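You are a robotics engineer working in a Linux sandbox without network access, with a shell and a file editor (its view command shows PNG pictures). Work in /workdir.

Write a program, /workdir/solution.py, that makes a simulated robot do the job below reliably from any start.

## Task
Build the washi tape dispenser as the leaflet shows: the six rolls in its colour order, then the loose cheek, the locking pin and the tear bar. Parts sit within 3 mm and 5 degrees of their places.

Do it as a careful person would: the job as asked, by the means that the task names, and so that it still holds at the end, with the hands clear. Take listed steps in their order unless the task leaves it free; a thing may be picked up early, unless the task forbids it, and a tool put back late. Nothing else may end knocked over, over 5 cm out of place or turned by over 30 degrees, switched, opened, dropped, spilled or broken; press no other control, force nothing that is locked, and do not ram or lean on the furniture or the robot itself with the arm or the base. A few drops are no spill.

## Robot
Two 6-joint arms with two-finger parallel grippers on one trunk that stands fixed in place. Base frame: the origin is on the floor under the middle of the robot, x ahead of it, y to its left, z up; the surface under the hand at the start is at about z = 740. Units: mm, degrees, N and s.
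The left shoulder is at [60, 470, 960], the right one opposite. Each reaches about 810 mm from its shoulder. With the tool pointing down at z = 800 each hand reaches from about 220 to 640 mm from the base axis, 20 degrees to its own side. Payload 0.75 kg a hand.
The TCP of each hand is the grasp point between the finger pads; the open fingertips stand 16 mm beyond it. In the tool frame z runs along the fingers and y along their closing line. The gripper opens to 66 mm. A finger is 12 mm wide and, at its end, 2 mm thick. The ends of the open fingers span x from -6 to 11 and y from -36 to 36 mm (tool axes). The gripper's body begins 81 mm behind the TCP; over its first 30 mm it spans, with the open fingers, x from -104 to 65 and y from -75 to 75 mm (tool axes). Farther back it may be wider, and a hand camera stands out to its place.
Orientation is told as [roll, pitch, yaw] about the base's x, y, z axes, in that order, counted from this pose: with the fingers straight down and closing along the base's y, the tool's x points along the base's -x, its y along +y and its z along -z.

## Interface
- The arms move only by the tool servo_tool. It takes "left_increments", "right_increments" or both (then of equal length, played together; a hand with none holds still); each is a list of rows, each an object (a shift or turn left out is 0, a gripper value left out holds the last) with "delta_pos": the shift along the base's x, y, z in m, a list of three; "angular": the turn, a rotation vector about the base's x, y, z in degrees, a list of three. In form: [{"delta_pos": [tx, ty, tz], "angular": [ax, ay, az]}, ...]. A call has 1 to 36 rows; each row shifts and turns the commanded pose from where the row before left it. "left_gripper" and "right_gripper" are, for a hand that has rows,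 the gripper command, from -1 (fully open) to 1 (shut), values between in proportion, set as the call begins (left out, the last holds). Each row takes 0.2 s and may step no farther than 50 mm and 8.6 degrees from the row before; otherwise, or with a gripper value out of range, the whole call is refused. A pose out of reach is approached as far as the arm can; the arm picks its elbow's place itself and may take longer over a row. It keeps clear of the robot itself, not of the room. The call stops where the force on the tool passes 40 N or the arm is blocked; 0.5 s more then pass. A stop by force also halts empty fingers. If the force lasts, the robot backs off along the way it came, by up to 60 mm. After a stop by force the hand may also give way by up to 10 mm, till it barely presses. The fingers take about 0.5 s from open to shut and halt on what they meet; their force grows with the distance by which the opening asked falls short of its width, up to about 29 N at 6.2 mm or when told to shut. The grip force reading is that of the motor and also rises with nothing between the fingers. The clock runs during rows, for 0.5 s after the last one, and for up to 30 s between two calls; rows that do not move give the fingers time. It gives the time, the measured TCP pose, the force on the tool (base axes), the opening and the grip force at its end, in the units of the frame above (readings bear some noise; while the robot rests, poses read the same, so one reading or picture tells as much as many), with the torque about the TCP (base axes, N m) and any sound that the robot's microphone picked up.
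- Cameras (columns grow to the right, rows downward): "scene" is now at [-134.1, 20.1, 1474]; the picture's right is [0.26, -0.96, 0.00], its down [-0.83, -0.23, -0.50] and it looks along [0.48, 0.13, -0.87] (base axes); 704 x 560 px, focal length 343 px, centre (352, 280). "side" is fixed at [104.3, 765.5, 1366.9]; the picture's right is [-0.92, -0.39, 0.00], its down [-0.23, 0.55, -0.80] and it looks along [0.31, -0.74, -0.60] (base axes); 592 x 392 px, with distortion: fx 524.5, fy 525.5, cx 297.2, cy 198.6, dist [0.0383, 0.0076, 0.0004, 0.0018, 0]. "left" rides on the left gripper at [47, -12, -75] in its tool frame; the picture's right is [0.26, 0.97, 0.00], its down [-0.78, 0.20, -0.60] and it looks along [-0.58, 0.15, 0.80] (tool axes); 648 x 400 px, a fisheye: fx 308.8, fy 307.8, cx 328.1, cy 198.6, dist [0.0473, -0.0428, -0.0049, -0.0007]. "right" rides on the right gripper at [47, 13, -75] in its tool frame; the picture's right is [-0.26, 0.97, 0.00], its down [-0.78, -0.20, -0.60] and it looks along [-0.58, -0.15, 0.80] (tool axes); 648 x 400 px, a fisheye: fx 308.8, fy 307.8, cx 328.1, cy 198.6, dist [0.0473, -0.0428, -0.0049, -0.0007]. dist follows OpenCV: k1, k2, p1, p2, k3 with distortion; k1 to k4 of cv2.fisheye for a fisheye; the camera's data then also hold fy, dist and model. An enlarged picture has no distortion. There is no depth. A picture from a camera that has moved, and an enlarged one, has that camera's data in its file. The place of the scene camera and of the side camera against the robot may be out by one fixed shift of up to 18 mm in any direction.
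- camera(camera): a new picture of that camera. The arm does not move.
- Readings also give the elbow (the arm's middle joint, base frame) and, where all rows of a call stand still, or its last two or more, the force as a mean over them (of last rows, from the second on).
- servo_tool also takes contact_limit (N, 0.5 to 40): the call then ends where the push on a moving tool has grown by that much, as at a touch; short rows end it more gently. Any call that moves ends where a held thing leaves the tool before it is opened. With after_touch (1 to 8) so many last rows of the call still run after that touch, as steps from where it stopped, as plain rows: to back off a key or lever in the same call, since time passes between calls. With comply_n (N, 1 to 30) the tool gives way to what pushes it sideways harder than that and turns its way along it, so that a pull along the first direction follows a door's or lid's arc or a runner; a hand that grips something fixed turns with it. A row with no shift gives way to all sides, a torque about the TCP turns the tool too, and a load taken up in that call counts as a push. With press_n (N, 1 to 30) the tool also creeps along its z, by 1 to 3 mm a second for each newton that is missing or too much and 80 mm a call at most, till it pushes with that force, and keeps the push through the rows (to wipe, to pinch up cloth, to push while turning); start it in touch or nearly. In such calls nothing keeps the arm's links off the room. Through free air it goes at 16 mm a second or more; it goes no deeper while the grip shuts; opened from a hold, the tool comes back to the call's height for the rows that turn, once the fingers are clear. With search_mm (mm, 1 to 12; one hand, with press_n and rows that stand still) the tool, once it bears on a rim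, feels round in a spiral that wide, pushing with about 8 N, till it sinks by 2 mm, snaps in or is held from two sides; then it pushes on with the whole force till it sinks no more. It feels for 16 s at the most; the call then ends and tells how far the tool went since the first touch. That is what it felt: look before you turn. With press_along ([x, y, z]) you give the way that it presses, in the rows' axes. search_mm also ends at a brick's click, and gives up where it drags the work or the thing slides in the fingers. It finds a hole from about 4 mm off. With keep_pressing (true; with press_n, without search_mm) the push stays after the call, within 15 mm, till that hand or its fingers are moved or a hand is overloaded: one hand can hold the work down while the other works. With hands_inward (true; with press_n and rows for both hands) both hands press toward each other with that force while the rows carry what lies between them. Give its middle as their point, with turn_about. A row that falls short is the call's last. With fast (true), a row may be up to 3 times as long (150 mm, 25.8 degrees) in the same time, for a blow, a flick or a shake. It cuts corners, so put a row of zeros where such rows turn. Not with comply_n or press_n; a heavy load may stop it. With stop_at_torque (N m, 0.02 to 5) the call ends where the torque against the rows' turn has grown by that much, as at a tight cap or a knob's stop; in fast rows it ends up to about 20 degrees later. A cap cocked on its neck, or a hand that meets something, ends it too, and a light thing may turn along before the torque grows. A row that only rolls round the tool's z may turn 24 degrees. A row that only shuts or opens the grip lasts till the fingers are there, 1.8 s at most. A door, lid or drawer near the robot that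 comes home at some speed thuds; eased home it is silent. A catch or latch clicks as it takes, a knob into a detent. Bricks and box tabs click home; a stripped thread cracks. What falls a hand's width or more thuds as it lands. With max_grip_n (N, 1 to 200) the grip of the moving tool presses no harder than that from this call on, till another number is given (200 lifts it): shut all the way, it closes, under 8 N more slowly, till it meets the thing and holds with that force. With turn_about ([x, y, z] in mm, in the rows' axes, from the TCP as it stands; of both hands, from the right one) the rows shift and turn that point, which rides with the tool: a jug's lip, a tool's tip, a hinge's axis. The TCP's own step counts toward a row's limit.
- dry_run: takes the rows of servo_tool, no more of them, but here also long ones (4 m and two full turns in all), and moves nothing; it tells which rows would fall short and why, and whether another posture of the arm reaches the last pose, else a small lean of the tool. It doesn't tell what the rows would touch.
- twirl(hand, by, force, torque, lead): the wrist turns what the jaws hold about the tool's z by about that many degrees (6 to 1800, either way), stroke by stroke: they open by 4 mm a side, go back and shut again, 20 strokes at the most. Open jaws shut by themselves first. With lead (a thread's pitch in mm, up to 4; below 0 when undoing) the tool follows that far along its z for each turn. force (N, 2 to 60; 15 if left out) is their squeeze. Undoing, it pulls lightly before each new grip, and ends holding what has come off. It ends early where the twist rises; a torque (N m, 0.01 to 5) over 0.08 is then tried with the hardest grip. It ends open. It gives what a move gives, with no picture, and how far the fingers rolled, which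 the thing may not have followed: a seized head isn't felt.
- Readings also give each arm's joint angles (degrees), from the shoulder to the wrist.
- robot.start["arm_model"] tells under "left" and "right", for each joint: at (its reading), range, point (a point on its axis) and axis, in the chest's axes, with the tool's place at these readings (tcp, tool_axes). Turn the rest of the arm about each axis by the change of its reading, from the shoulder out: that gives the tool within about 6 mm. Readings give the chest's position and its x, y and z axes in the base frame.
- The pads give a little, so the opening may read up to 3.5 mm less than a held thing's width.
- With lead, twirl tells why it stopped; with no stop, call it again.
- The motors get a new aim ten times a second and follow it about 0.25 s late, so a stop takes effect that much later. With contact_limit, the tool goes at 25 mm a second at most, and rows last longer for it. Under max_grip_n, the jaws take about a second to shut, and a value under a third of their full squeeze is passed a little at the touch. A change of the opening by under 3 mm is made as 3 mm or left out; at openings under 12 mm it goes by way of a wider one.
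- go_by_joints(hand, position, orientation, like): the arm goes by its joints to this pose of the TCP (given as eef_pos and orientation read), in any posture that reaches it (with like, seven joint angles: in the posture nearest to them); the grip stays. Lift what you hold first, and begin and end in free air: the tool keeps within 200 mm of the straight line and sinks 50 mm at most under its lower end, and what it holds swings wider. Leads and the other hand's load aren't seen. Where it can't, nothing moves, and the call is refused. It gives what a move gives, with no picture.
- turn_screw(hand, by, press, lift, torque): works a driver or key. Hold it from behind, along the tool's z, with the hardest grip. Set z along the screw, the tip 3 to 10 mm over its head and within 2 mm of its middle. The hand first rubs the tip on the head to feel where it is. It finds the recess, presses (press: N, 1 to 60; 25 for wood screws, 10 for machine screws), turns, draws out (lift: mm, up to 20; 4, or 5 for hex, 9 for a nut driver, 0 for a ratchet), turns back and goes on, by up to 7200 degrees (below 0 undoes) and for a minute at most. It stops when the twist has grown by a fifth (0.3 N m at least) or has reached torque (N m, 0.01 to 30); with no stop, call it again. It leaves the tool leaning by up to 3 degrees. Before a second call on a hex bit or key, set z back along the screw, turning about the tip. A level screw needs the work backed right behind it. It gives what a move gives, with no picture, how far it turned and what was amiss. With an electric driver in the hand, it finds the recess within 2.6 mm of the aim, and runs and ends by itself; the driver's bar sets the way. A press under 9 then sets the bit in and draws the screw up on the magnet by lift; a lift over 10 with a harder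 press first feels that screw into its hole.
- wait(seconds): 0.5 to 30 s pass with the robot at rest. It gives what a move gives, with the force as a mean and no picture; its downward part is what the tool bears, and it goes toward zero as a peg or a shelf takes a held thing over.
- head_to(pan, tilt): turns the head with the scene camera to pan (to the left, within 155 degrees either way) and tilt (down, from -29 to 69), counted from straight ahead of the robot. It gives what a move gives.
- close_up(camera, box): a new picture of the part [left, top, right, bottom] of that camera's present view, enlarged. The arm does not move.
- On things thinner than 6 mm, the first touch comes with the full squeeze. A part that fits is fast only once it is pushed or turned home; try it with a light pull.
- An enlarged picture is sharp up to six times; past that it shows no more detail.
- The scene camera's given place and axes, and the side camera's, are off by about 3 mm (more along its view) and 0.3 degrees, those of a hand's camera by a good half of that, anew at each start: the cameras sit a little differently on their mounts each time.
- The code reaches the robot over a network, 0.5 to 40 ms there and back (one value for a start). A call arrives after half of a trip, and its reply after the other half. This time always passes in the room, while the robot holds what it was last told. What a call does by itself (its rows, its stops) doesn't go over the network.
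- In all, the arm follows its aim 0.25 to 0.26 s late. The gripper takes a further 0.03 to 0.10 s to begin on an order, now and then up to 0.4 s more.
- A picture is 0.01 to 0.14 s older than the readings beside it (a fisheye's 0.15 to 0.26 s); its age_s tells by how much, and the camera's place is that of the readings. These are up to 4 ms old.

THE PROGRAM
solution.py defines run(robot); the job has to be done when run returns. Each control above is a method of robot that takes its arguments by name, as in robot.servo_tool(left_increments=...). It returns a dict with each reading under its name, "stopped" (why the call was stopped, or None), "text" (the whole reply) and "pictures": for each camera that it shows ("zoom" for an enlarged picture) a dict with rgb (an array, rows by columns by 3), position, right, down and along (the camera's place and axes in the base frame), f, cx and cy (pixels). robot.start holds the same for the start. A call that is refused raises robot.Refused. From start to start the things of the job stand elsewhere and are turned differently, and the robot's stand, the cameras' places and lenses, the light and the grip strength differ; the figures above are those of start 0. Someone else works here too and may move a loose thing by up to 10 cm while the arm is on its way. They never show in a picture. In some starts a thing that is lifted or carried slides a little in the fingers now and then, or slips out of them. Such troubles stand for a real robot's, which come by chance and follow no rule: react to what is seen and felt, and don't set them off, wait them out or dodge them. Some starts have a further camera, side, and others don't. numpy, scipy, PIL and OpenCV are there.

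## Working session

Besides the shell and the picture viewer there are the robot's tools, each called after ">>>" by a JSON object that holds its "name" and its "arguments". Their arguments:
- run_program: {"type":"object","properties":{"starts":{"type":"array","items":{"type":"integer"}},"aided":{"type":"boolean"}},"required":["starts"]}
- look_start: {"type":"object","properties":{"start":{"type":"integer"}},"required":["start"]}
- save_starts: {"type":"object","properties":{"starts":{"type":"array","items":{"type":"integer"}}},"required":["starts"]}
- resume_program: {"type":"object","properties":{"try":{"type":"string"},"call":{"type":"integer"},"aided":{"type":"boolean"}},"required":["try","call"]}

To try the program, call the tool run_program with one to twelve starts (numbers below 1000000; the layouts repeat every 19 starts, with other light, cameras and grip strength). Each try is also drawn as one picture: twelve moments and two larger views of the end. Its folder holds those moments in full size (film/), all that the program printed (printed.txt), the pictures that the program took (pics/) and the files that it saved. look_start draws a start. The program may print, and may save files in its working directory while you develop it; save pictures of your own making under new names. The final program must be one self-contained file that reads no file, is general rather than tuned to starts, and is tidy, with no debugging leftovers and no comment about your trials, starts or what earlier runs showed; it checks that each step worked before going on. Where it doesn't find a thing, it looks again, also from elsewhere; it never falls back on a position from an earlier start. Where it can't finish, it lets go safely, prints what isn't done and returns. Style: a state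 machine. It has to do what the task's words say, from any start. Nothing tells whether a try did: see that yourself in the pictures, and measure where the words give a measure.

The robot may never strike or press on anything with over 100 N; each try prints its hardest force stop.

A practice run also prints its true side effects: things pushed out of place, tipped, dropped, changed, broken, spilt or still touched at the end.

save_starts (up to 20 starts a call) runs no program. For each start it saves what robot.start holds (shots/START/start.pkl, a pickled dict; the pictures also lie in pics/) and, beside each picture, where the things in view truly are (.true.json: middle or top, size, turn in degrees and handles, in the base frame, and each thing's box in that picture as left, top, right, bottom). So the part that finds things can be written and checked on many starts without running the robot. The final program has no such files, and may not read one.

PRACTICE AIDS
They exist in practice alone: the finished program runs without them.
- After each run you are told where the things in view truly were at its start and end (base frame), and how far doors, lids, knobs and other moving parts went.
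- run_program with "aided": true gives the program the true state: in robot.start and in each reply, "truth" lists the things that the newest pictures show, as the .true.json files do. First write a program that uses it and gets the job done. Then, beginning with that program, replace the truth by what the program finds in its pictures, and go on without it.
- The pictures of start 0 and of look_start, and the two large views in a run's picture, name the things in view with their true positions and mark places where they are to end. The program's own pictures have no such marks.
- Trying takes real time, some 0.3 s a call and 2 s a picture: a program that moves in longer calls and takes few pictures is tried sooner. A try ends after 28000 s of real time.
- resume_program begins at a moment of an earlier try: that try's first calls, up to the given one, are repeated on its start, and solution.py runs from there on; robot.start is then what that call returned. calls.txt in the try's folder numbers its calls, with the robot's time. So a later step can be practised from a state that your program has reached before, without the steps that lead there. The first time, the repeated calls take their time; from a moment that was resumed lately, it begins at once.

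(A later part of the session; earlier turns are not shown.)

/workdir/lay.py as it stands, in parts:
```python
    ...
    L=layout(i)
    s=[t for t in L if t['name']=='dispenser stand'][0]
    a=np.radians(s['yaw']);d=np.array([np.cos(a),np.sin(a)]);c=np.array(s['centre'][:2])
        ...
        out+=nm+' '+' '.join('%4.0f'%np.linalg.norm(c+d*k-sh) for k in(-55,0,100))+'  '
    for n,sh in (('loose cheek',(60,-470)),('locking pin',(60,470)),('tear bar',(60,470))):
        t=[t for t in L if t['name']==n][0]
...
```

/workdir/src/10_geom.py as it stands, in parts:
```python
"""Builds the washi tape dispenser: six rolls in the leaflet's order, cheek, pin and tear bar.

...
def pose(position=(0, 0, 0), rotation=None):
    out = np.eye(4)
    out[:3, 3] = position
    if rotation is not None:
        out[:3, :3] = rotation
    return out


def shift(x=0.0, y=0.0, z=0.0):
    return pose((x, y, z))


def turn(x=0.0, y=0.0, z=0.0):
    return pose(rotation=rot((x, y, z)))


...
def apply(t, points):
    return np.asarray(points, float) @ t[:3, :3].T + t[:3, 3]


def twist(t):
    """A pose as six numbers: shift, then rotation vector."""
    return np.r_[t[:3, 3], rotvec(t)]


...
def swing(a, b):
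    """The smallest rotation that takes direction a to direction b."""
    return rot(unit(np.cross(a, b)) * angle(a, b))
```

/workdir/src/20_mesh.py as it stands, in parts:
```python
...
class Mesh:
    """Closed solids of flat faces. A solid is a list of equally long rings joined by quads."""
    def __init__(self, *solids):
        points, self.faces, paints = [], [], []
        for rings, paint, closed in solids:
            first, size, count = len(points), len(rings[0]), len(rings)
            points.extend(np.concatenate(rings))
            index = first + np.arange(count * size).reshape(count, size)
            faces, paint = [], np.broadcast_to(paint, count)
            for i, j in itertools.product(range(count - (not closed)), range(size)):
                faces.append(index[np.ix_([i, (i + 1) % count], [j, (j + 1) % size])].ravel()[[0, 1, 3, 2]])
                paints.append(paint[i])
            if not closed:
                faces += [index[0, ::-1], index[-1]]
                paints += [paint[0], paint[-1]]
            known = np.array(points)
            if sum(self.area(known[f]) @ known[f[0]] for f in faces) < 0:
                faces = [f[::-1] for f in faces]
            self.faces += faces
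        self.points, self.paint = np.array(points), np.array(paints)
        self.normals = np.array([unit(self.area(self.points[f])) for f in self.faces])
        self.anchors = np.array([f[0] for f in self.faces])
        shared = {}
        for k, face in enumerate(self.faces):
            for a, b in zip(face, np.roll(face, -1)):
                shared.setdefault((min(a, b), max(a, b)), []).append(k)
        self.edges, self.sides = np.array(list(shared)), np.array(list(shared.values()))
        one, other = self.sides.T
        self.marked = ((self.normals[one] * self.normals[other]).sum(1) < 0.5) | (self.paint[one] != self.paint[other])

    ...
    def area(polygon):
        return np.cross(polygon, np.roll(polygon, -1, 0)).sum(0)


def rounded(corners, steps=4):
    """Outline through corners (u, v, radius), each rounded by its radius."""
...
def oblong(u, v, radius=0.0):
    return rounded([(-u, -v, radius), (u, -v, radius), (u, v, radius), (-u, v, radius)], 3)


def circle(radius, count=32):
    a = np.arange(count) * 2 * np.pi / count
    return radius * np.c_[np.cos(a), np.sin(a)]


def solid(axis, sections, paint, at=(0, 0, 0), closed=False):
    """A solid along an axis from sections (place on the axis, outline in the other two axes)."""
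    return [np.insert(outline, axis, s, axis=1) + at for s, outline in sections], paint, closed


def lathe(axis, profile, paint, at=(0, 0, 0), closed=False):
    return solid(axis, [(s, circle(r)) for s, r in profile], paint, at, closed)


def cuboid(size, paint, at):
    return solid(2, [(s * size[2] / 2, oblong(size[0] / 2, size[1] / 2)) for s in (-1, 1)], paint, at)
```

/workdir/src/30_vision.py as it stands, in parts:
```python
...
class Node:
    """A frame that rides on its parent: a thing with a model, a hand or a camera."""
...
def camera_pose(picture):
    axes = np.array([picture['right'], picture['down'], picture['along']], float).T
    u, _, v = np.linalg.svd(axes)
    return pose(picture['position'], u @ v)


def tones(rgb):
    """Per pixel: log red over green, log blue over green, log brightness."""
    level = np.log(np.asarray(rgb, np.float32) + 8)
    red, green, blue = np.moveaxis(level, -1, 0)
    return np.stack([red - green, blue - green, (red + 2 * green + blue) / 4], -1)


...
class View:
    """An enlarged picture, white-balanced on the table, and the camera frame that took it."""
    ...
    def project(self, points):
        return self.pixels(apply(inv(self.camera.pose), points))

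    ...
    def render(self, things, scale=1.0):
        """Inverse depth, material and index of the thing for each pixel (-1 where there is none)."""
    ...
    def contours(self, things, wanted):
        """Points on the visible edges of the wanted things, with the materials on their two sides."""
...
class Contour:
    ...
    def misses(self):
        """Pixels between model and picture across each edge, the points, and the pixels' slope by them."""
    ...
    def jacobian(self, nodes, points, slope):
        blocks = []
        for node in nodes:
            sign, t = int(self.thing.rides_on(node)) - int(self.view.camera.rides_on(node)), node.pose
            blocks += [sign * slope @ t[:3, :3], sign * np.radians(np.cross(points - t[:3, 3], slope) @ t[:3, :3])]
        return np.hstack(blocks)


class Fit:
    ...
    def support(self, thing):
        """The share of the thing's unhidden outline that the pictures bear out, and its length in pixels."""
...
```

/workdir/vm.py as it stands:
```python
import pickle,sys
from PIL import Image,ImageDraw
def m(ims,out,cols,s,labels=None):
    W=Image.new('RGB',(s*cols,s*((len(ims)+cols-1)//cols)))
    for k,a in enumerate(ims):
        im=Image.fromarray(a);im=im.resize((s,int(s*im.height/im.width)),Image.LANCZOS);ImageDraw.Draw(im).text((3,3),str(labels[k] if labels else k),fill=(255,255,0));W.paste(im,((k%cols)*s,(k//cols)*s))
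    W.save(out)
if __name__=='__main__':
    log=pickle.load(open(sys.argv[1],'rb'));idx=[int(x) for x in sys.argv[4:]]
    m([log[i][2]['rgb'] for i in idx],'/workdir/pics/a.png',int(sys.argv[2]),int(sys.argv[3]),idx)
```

```bash
cd /workdir && cat > cal.py <<'EOF'
import pickle,sys,glob,json,os
for f in ('10_geom','20_mesh','30_vision'): exec(open(f'/workdir/src/{f}.py').read())
from PIL import Image
from vm import m as montage
PALETTE=[('grey',(0,0,0),(.05,.05,.3),(0,0,0)),('grey',(0.03,-0.08,-.5),(.05,.07,.35),(0,0,0)),('black',(0,0,-1.6),(.06,.07,.35),(0,0,0)),
('teal',(-.3,.02,-.9),(.09,.06,.3),(0,0,0)),('wood',(.38,-.5,-.4),(.08,.13,.3),(0,0,0)),('walnut',(.28,-.15,-1.05),(.1,.08,.3),(0,0,0)),
('brass',(.35,-1.2,-.5),(.14,.35,.5),(0,0,0)),('blue',(-.5,.55,-.5),(.2,.2,.3),(0,0,0)),('yellow',(.2,-1.3,-.2),(.05,.3,.3),(0,0,0)),
('red',(1.1,-.1,-.7),(.2,.1,.3),(0,0,0)),('green',(-.7,-.5,-.7),(.2,.15,.3),(0,0,0)),('purple',(.4,.7,-.6),(.12,.15,.3),(0,0,0)),('orange',(.7,-.8,-.3),(.1,.2,.3),(0,0,0))]
if os.path.exists('/workdir/src/25_palette.py'): exec(open('/workdir/src/25_palette.py').read())
D=dict(bt=12,bb=3,br=3,ay=12,az=58,x0=-79,ar=13.75,sh=33,ac=1,th=10,tip=73,tc=2,hx=57,hr=3.75,
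 cp=28,cr=10,cr2=10,s1=-22,s0=-26,wz=4,sy=-40,sw=3,sz=-10,wr=1.5,ch=11,
 ri=15.5,ro=22,rw=7.5,rz=27,pr=3,ph=17,pb=4,pR=8,pt=4,ptr=1.5,tl=43,td=6,bw=2,px=75.5,bx=-22.5,rt=5,r0=14,r1=22,rh=9.5)
if os.path.exists('/workdir/dims.json'): D.update(json.load(open('/workdir/dims.json')))
def cheek_outline(d):
    low,top=12-d['az'],84-d['az'];a=d['ay']
    return rounded([(-40-a,low,0),(40-a,low,0),(40-a,top,d['cr']),(d['s1'],top,d['cr2']),(d['s0'],d['wz'],0),(d['sy']+d['sw'],d['wz'],d['wr']),(d['sy']+d['sw'],d['sz'],0),(d['sy']-d['sw'],d['sz'],0),(d['sy']-d['sw'],d['wz'],d['wr']),(-40-a,d['wz'],d['wr'])],4)
def models(d,only=None):
    M={};c=cheek_outline(d);at=(0,d['ay'],d['az']);b=d['bb']
    if only in(None,'stand'):
      M['stand']=Mesh(solid(2,[(z,oblong(87.5-i,49-i,max(d['br']-i,0.3))) for z,i in((0,b),(.3*b,.3*b),(b,0),(d['bt']-b,0),(d['bt']-.3*b,.3*b),(d['bt'],b))],TEAL),
      solid(0,[(d['x0'],c),(d['x0']+16,c)],WOOD,at),
      lathe(0,[(d['x0']+16,d['ar']),(d['sh']-d['ac'],d['ar']),(d['sh'],d['ar']-d['ac'])],WOOD,at),
      solid(0,[(x,oblong(h,h,0.8)) for x,h in((d['sh'],d['th']),(d['tip']-d['tc'],d['th']),(d['tip'],d['th']-d['tc']))],WOOD,at),
      lathe(2,[(d['th']-1,d['hr']),(d['th']+0.05,d['hr'])],WALNUT,(d['hx'],d['ay'],d['az'])))
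    if only in(None,'cheek'):
      h=d['ch'];low=12-d['az']
      k=np.vstack([c[:1],[(-h,low),(-h,h),(h,h),(h,-h),(-h+1e-3,-h),(-h+1e-3,low)],c[1:]])
      M['cheek']=Mesh(solid(0,[(-8,k),(8,k)],WOOD))
    if only in(None,'roll'):
      for n in COLOURS:
        p=MATERIALS.index(n);w=d['rw']
        M[n]=Mesh(lathe(0,[(-w,d['ri']),(-w,d['ri']+1),(-w,d['ro']),(w,d['ro']),(w,d['ri']+1),(w,d['ri'])],[GREY,p,p,p,GREY,GREY],closed=True))
    if only in(None,'pin'):
      R,b=d['pR'],d['pb']
      M['pin']=Mesh(lathe(2,[(0,d['ptr']*.6),(d['pt']*.3,d['ptr']*.5+d['pr']*.5),(d['pt'],d['pr']),(92-d['ph'],d['pr'])],BRASS),lathe(2,[(92-d['ph'],R),(92-b,R),(92-b*.62,R-b*.08),(92-.29*b,R-.29*b),(92-.08*b,R-.62*b),(92,R-b)],WALNUT))
    if only in(None,'bar'):
      t,q=d['tl'],d['td'];o=np.array([(-69,32),(-69,q),(-t,q),(-t,0),(t,0),(t,q),(69,q),(69,32)],float)
      M['bar']=Mesh(solid(1,[(-d['bw'],o),(d['bw'],o)],BRASS))
    M['block']=Mesh(cuboid((195,44,26),WALNUT,(0,0,13)))
    a,b,t,h=d['r0'],d['r1'],d['rt'],d['rh']
    o=np.array([(-26,0),(26,0),(26,t),(b,t),(b,h),(a,h),(a,t),(-a,t),(-a,h),(-b,h),(-b,t),(-26,t)],float)
    M['rest']=Mesh(solid(0,[(-85,o),(85,o)],WALNUT))
    return M
def white_of(rgb):
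    t=tones(rgb[::4,::4]).reshape(-1,3);t=t[t[:,2]>np.percentile(t[:,2],55)];return np.median(t,0)
def overlay(v,things,wanted=None,fit=None,s=1):
    im=cv2.resize(v.rgb,None,fx=s,fy=s,interpolation=cv2.INTER_CUBIC)
    for c in v.contours(things,wanted or things):
        for p,pl in zip(v.project(apply(c.thing.pose,c.model)),c.plain): cv2.circle(im,tuple(np.round(((p+.5)*s-.5)*8).astype(int).tolist()),7,(0,255,255) if pl else(255,0,255),-1,cv2.LINE_AA,3)
    return im
def align(v,things,wanted,limit=120,s=0.25):
    """coarse: turn the camera"""
    _,paint,owner=v.render(things,s)
    sel=np.isin(owner,[things.index(t) for t in wanted]);h,w=paint.shape;pad=int(limit*s);score=0
    for k in np.unique(paint[sel]):
        if k==GREY: continue
        mask=np.float32(sel&(paint==k));ring=cv2.dilate(mask,np.ones((7,7)))*(paint!=k)
        sh=cv2.resize(v.share[k],(w,h),interpolation=cv2.INTER_AREA)
        score=score+cv2.matchTemplate(np.pad(sh,pad),np.float32(mask-ring*.7),cv2.TM_CCORR)/np.sqrt(mask.sum()+1)
    y,x=np.unravel_index(np.argmax(score),score.shape);d=(np.array([x,y])-pad)/s
    ys,xs=np.nonzero(sel);c=np.array([xs.mean(),ys.mean()])/s
    ray=lambda p:np.r_[(p-v.centre)/v.f,1]
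    v.camera.local=v.camera.local@pose(rotation=swing(ray(c+d),ray(c)))
    return d
def world(truth,M,cols=None):
    T=[];flat=lambda t,z:pose([*t['centre'][:2],z])@turn(z=t['yaw'])
    for t in truth:
        n=t['name']
        if n=='dispenser stand': T.append(Node('stand',flat(t,740),None,M['stand']))
        if n=='loose cheek': T.append(Node('cheek',flat(t,740)@shift(0,D['ay'],D['az']-12),None,M['cheek']))
        if n=='locking pin': T.append(Node('pin',flat(t,t['centre'][2]-46),None,M['pin']))
        if n=='tear bar': T.append(Node('bar',flat(t,t['centre'][2]-16),None,M['bar']))
        if n=='parts block': T.append(Node('block',flat(t,740),None,M['block']))
        if n=='roll rest':
            side=t['centre'][1]>0;r=Node('restL' if side else 'restR',flat(t,740),None,M['rest']);T.append(r)
            for x,c in zip((-55,0,55),('red','purple','yellow') if side else('orange','blue','green')): T.append(Node(c,shift(x,0,27),r,M[c]))
    return T
EOF
cat > c1.py <<'EOF'
from cal import *
import time
V=pickle.load(open('views1.pkl','rb'));M=models(D)
ims=[]
for i in map(int,sys.argv[1:]):
    n,cam,p,r=V[i];tr=r['truth'] if i>=10 else V[10][3]['truth']
    tr=[t for t in V[10][3]['truth'] if t['name']!='dispenser stand']+[t for t in (V[10] if i<13 else V[14])[3]['truth'] if t['name']=='dispenser stand']
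    T=world(tr,M);t0=time.time();v=View(p,Node('cam',camera_pose(p)),white_of(p['rgb']));t1=time.time()
    d=align(v,T,T);t2=time.time()
    f=Fit([v],T,T,{v.camera:[8,8,8,3,3,3]},(24,14,9,5,3));print(i,d,twist(inv(camera_pose(p))@v.camera.pose).round(1),[(t.name,np.round(f.support(t),2).tolist()) for t in T if f.support(t)[1]>0],round(t1-t0,2),round(t2-t1,2),round(time.time()-t2,2))
    ims.append(overlay(v,T))
montage(ims,'pics/a.png',3,660)
EOF
python3 c1.py 0 1 9 13 42 35
```

```text
0 [-12.  -8.] [ 37.2 -40.2 -33.1  -2.4  -2.1   0.5] [('block', [0.0, 0.0]), ('stand', [0.31, 737.67])] 0.19 0.02 0.17
1 [ -4. -12.] [-18.   26.2 -12.5   1.2   1.2  -0.2] [('pin', [0.13, 12.61]), ('restR', [0.9, 166.82]), ('stand', [0.52, 998.51])] 0.08 0.01 0.18
9 [ -8. -16.] [0.6 5.2 6.  0.1 0.  0. ] [('cheek', [0.86, 809.38])] 0.07 0.01 0.09
13 [44. -8.] [-3.4  7.3 -2.1  0.6 -3.3 -1.5] [('cheek', [0.01, 2.79]), ('orange', [0.03, 5.76]), ('stand', [0.53, 835.85])] 0.13 0.02 0.23
42 [ 4. 24.] [ 0.5  3.8  0.2  2.6 -0.5 -0.1] [('cheek', [0.79, 889.34])] 0.13 0.01 0.11
35 [4. 8.] [-7.   7.4 -1.7  2.4  1.6  1.5] [('restL', [0.66, 640.67]), ('red', [0.9, 1192.05]), ('purple', [0.86, 1046.89]), ('yellow', [0.86, 1075.04])] 0.13 0.02 0.36
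```

View /workdir/pics/a.png

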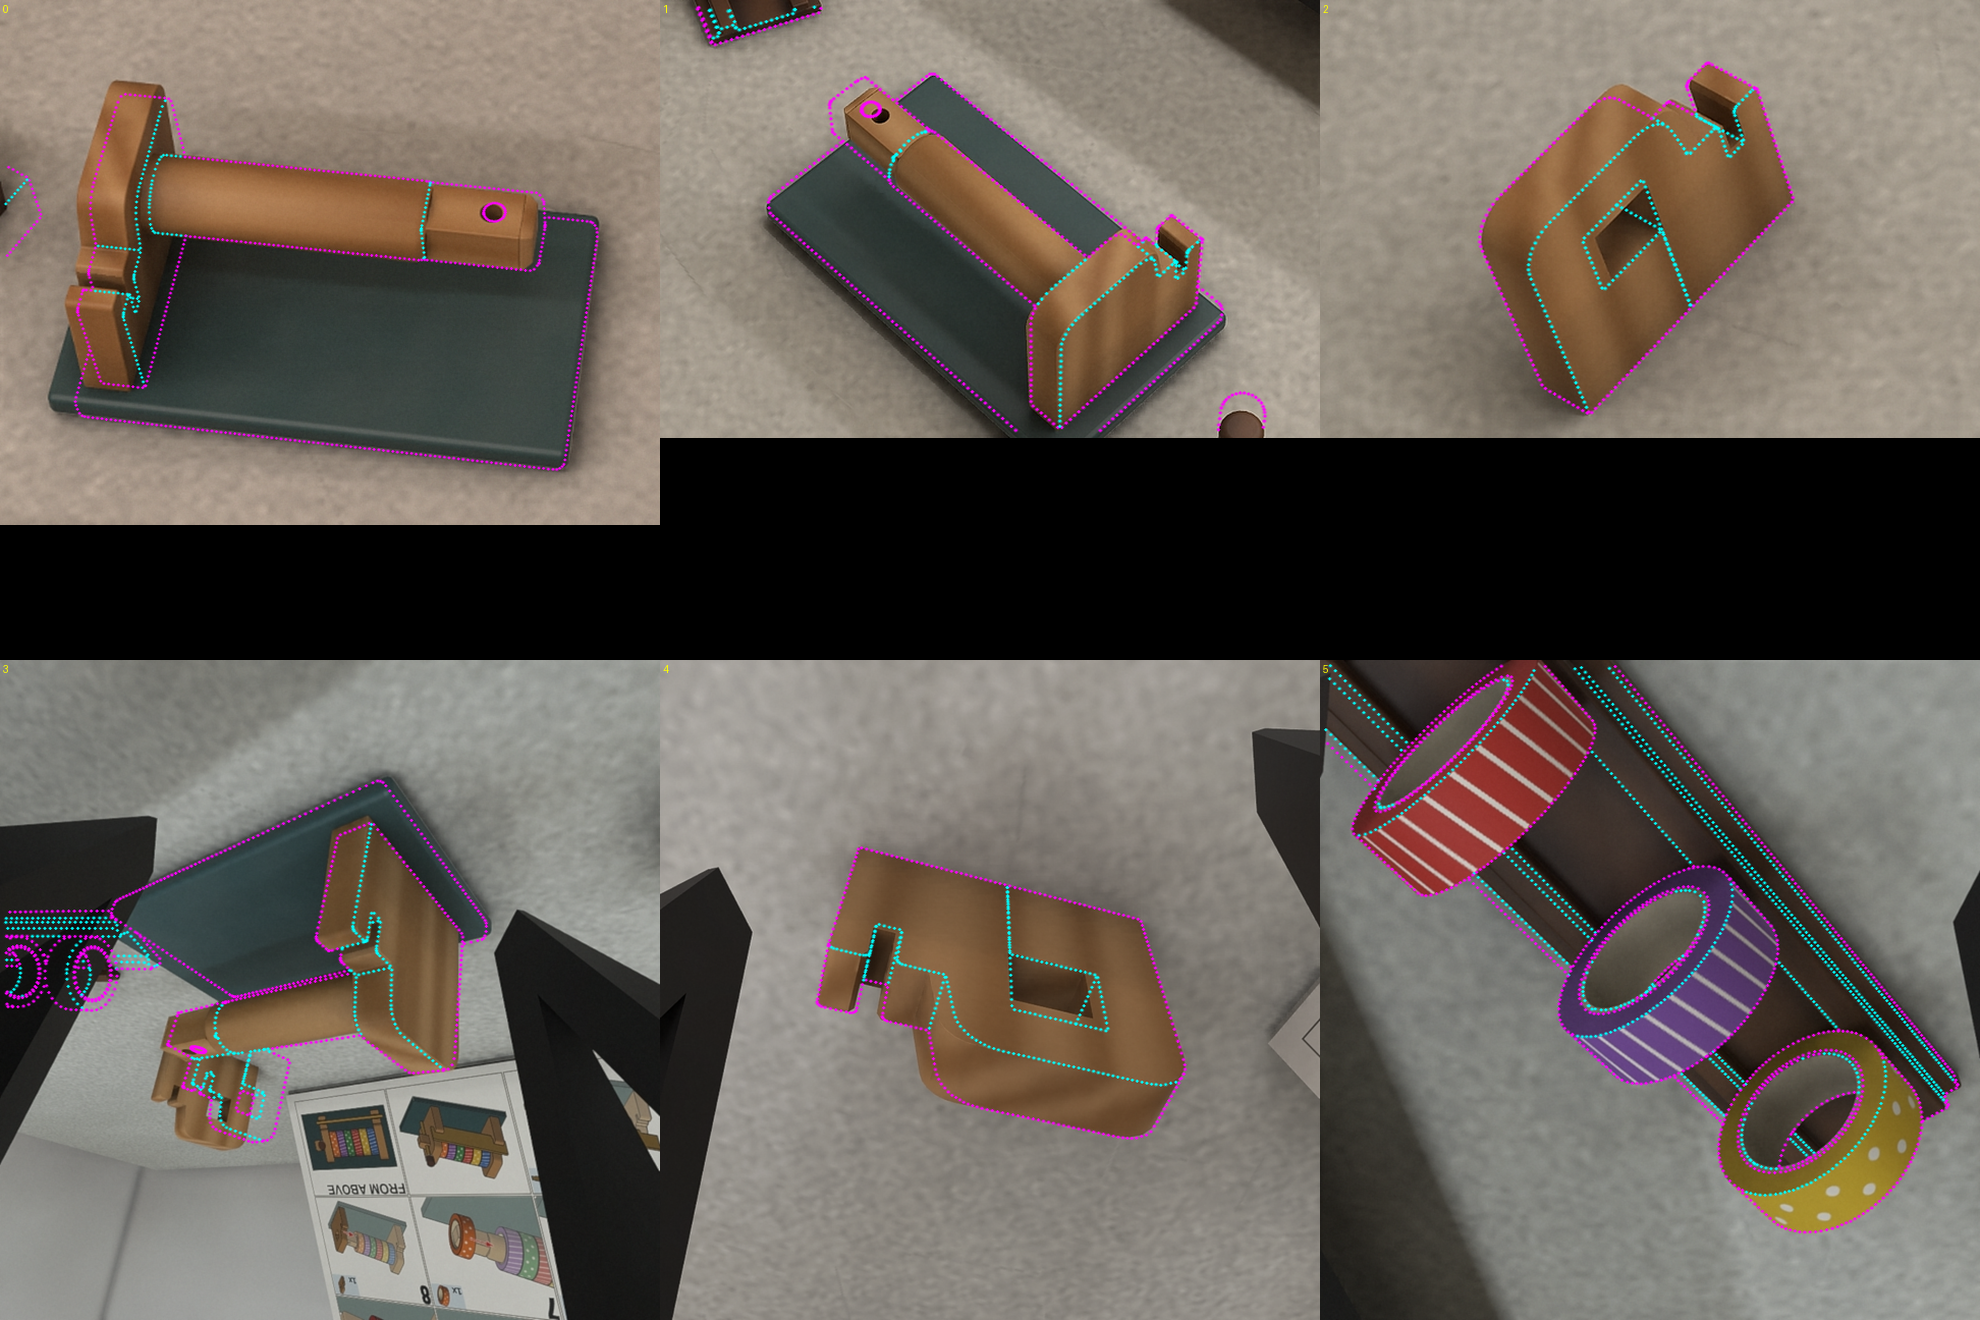

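```bash
cd /workdir && python3 - <<'EOF'
s=open('src/20_mesh.py').read()
a=s.index("        points, self.faces, paints");b=s.index("        self.normals =")
s=s[:a]+'''        points, faces = np.zeros((0, 3)), []
        for rings, paint, closed in solids:
            count, size = np.shape(rings)[:2]
            own, index = np.unique(np.concatenate(rings), axis=0, return_index=True, return_inverse=True)[1:]
            index = own[index].reshape(count, size) + len(points)
            points, paint = np.vstack([points, *rings]), np.broadcast_to(paint, count)
            hull = [(index[np.ix_([i, (i + 1) % count], [j, (j + 1) % size])].ravel()[[0, 1, 3, 2]], paint[i])
                    for i in range(count - (not closed)) for j in range(size)]
            if not closed:
                hull += [(index[0, ::-1], paint[0]), (index[-1], paint[-1])]
            way = 1 if sum(self.area(points[f]) @ points[f[0]] for f, _ in hull) > 0 else -1
            corners = [frozenset(f) for f, _ in hull]
            faces += [(f[::way], p) for f, p in hull if corners.count(frozenset(f)) == 1]
        self.points, self.faces, self.paint = points, [f for f, _ in faces], np.array([p for _, p in faces])
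'''+s[b:]
open('src/20_mesh.py','w').write(s)
s=open('cal.py').read()
s=s.replace("(-h+1e-3,-h),(-h+1e-3,low)","(-h,-h),(-h,low)").replace("[(-h,low),(-h,h)","[(-h,low),(-h,-h),(-h,h)")
s=s.replace("s1=-22,s0=-26","s1=-26,s0=-28").replace("ch=11","ch=10").replace("tip=73","tip=69").replace("hx=57","hx=55").replace("th=10,","th=9.5,").replace("x0=-79","x0=-78")
s+='''
def calibrate(sets,keys,only,rounds=(14,9,6,4,3,3),verbose=True):
    """sets: list of (views, things, wanted, free)"""
    for reach in rounds:
        M=models(D);dM={}
        for k in keys:
            d=dict(D);d[k]+=0.05;dM[k]=models(d,only)
        S=np.eye(len(keys))*0.1;g=np.zeros(len(keys));res=[]
        for views,T,W,free,org in sets:
            for t in T: t.mesh=M[t.name.rstrip('LR')]
            f=Fit(views,T,W,free,(reach,),org);nodes=list(free);n=6*len(nodes)
            st=1/np.maximum(np.concatenate([free[x] for x in nodes]),1e-3)**2
            N=np.diag(np.r_[st,np.zeros(len(keys))]);p=np.r_[st*np.concatenate([twist(inv(org[x])@x.local) for x in nodes]),np.zeros(len(keys))]
            for c in f.contours:
                miss,pts,sl=c.misses();e,al=c.source;nm=c.thing.name.rstrip('LR');cols=[]
                for k in keys:
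                    dv=(dM[k][nm].points-M[nm].points)/0.05 if nm in dM[k] else M[nm].points*0
                    cols.append((((dv[e[:,0]]*(1-al[:,None])+dv[e[:,1]]*al[:,None])@c.thing.pose[:3,:3].T)*sl).sum(1))
                J=np.c_[c.jacobian(nodes,pts,sl),np.array(cols).T];w=0.5*np.maximum(c.weight,c.plain*.4)*c.quality/(1+(miss/(reach/2.))**2)**2
                N+=J.T@(J*w[:,None]);p+=J.T@(w*miss);res.append(miss[c.quality>.5])
            K=np.linalg.solve(N[:n,:n],N[:n,n:]);S+=N[n:,n:]-N[n:,:n]@K;g+=p[n:]-K.T@p[:n]
        dx=np.linalg.solve(S,-g)
        for k,x in zip(keys,dx): D[k]=round(float(D[k]+x),3)
        print(reach,'mad',np.median(np.abs(np.concatenate(res))).round(2),'max step',np.abs(dx).max().round(2))
    print(' '.join('%s=%.2f(%.2f)'%(k,D[k],s) for k,s in zip(keys,np.sqrt(np.diag(np.linalg.inv(S))))))
    json.dump(D,open('/workdir/dims.json','w'))
'''
open('cal.py','w').write(s)
EOF
cat > c2.py <<'EOF'
from cal import *
V=pickle.load(open('views1.pkl','rb'));M=models(D)
def mk(idx,names,extra={}):
    out=[]
    for i in idx:
        n,cam,p,r=V[i]
        tr=[t for t in V[10][3]['truth'] if t['name']!='dispenser stand']+[t for t in (V[10] if i<13 else V[14])[3]['truth'] if t['name']=='dispenser stand']
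        T=world(tr,M);W=[t for t in T if t.name in names];v=View(p,Node('cam',camera_pose(p)),white_of(p['rgb']))
        org={v.camera:v.camera.local.copy()};align(v,T,W)
        free={v.camera:[10,10,10,3,3,3] if cam in('left','right') else [12,12,12,.5,.5,.5]}
        for t in W:
            if t.name in extra: free[t]=extra[t.name];org[t]=t.local.copy()
        Fit([v],T,W,free,(30,24,14),org);out.append(([v],T,W,free,org))
    return out
if __name__=='__main__':
    S=mk([0,1]+list(range(10,18)),['stand'])+mk([8,9,42,43,44,45],['cheek'])
    calibrate(S,'bt bb br ay az x0 ar sh ac th tip tc hx hr cr cr2 s1 s0 wz sy sw sz wr ch'.split(),None,(20,14,14,9,6,4,3,3))
    M=models(D)
    for s in S:
        for t in s[1]: t.mesh=M[t.name.rstrip('LR')]
    montage([overlay(s[0][0],s[1],s[2]) for s in [S[k] for k in(0,1,2,5,6,8,10,12,13)]],'pics/a.png',3,660)
EOF
rm -f dims.json; time python3 c2.py
```

```text
20 mad 1.07 max step 3.43
14 mad 0.52 max step 1.49
14 mad 0.42 max step 0.68
9 mad 0.42 max step 0.69
6 mad 0.37 max step 1.76
4 mad 0.28 max step 0.85
3 mad 0.23 max step 0.7
3 mad 0.21 max step 0.4
bt=16.71(0.28) bb=8.50(0.25) br=2.14(0.43) ay=9.33(0.06) az=56.07(0.08) x0=-75.59(0.10) ar=13.52(0.02) sh=35.23(0.15) ac=2.99(0.19) th=9.13(0.03) tip=70.04(0.14) tc=2.50(0.20) hx=55.19(0.14) hr=3.62(0.07) cr=12.15(0.15) cr2=7.62(0.38) s1=-23.39(0.16) s0=-27.34(0.09) wz=6.05(0.11) sy=-38.45(0.08) sw=2.70(0.06) sz=-5.93(0.19) wr=1.86(0.24) ch=9.63(0.09)
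real	0m42.925s
user	0m44.896s
sys	0m0.710s
```

View /workdir/pics/a.png

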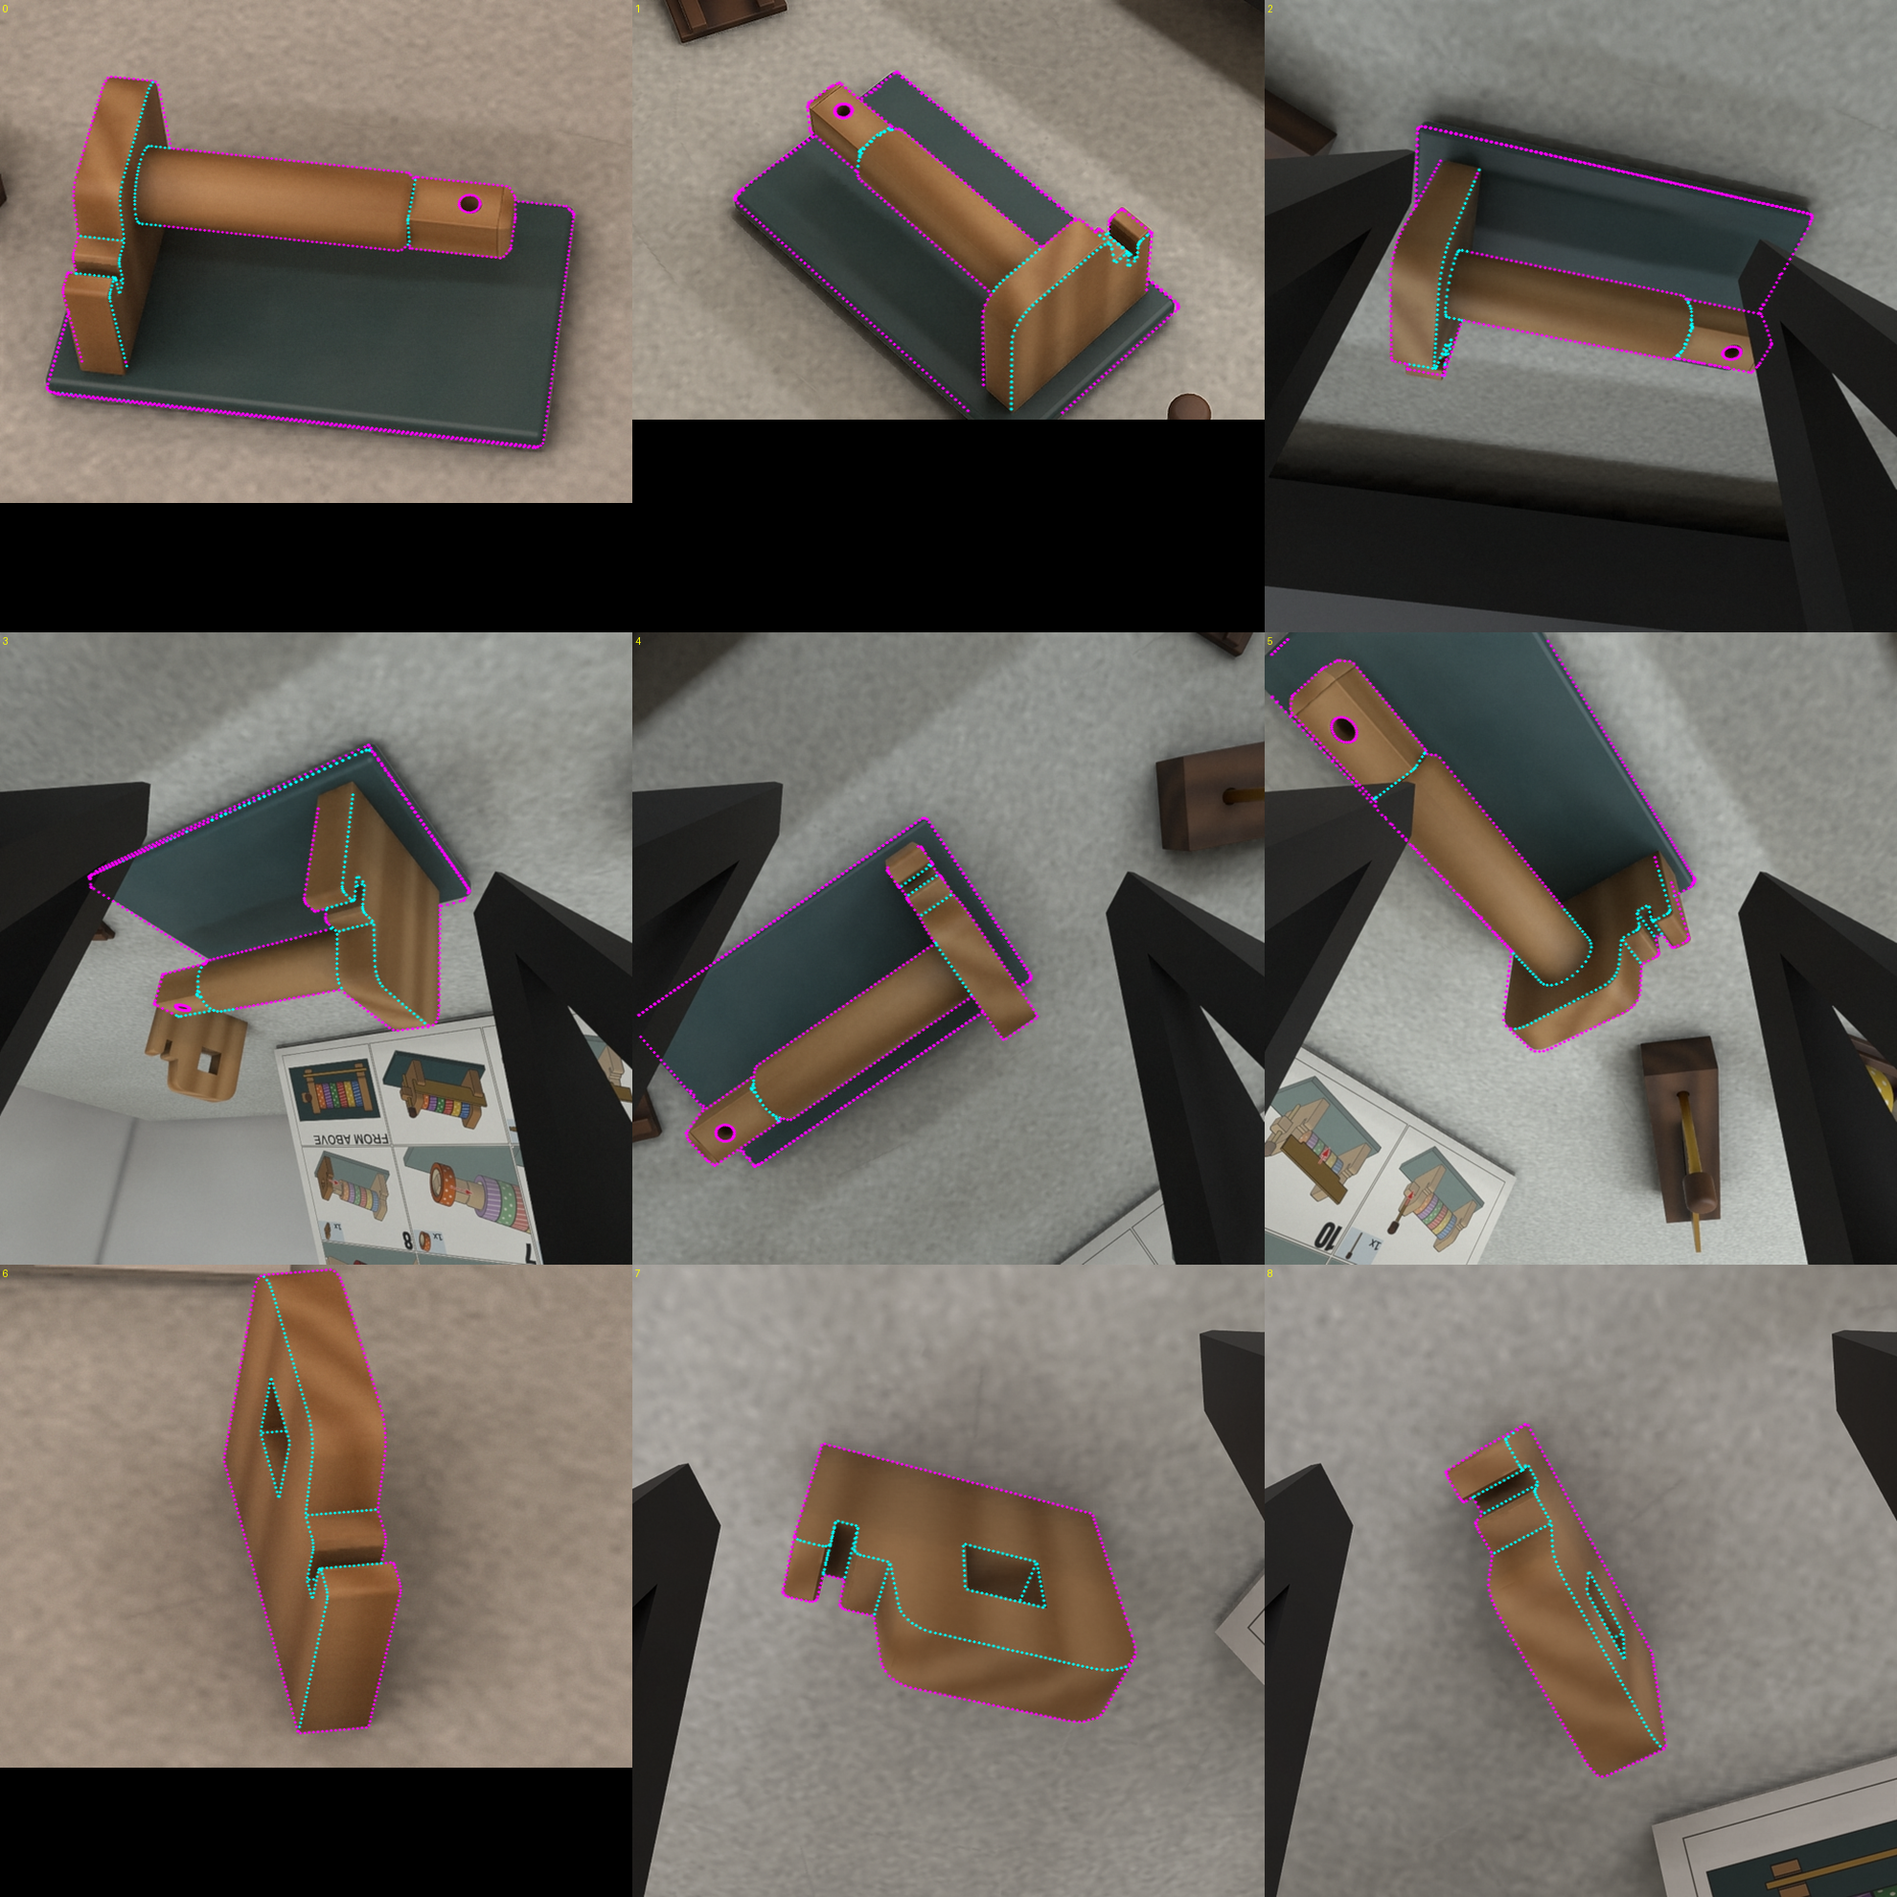

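```bash
cd /workdir && python3 - <<'EOF'
import pickle,numpy as np,cv2
from vm import m
V=pickle.load(open('views1.pkl','rb'))
g=lambda a:np.uint8(255*(a/255.)**0.6)
m([g(V[0][2]['rgb'][340:520,30:210]),g(V[0][2]['rgb'][360:540,480:660]),g(V[1][2]['rgb'][130:310,80:260]),g(V[10][2]['rgb'][100:280,130:310]),g(V[13][2]['rgb'][90:290,300:500]),g(V[19][2]['rgb'][430:640,240:500]),g(V[0][2]['rgb'][160:330,430:600]),g(V[1][2]['rgb'][60:200,140:280])],'pics/a.png',4,490)
EOF
```

```text
(no output)
```

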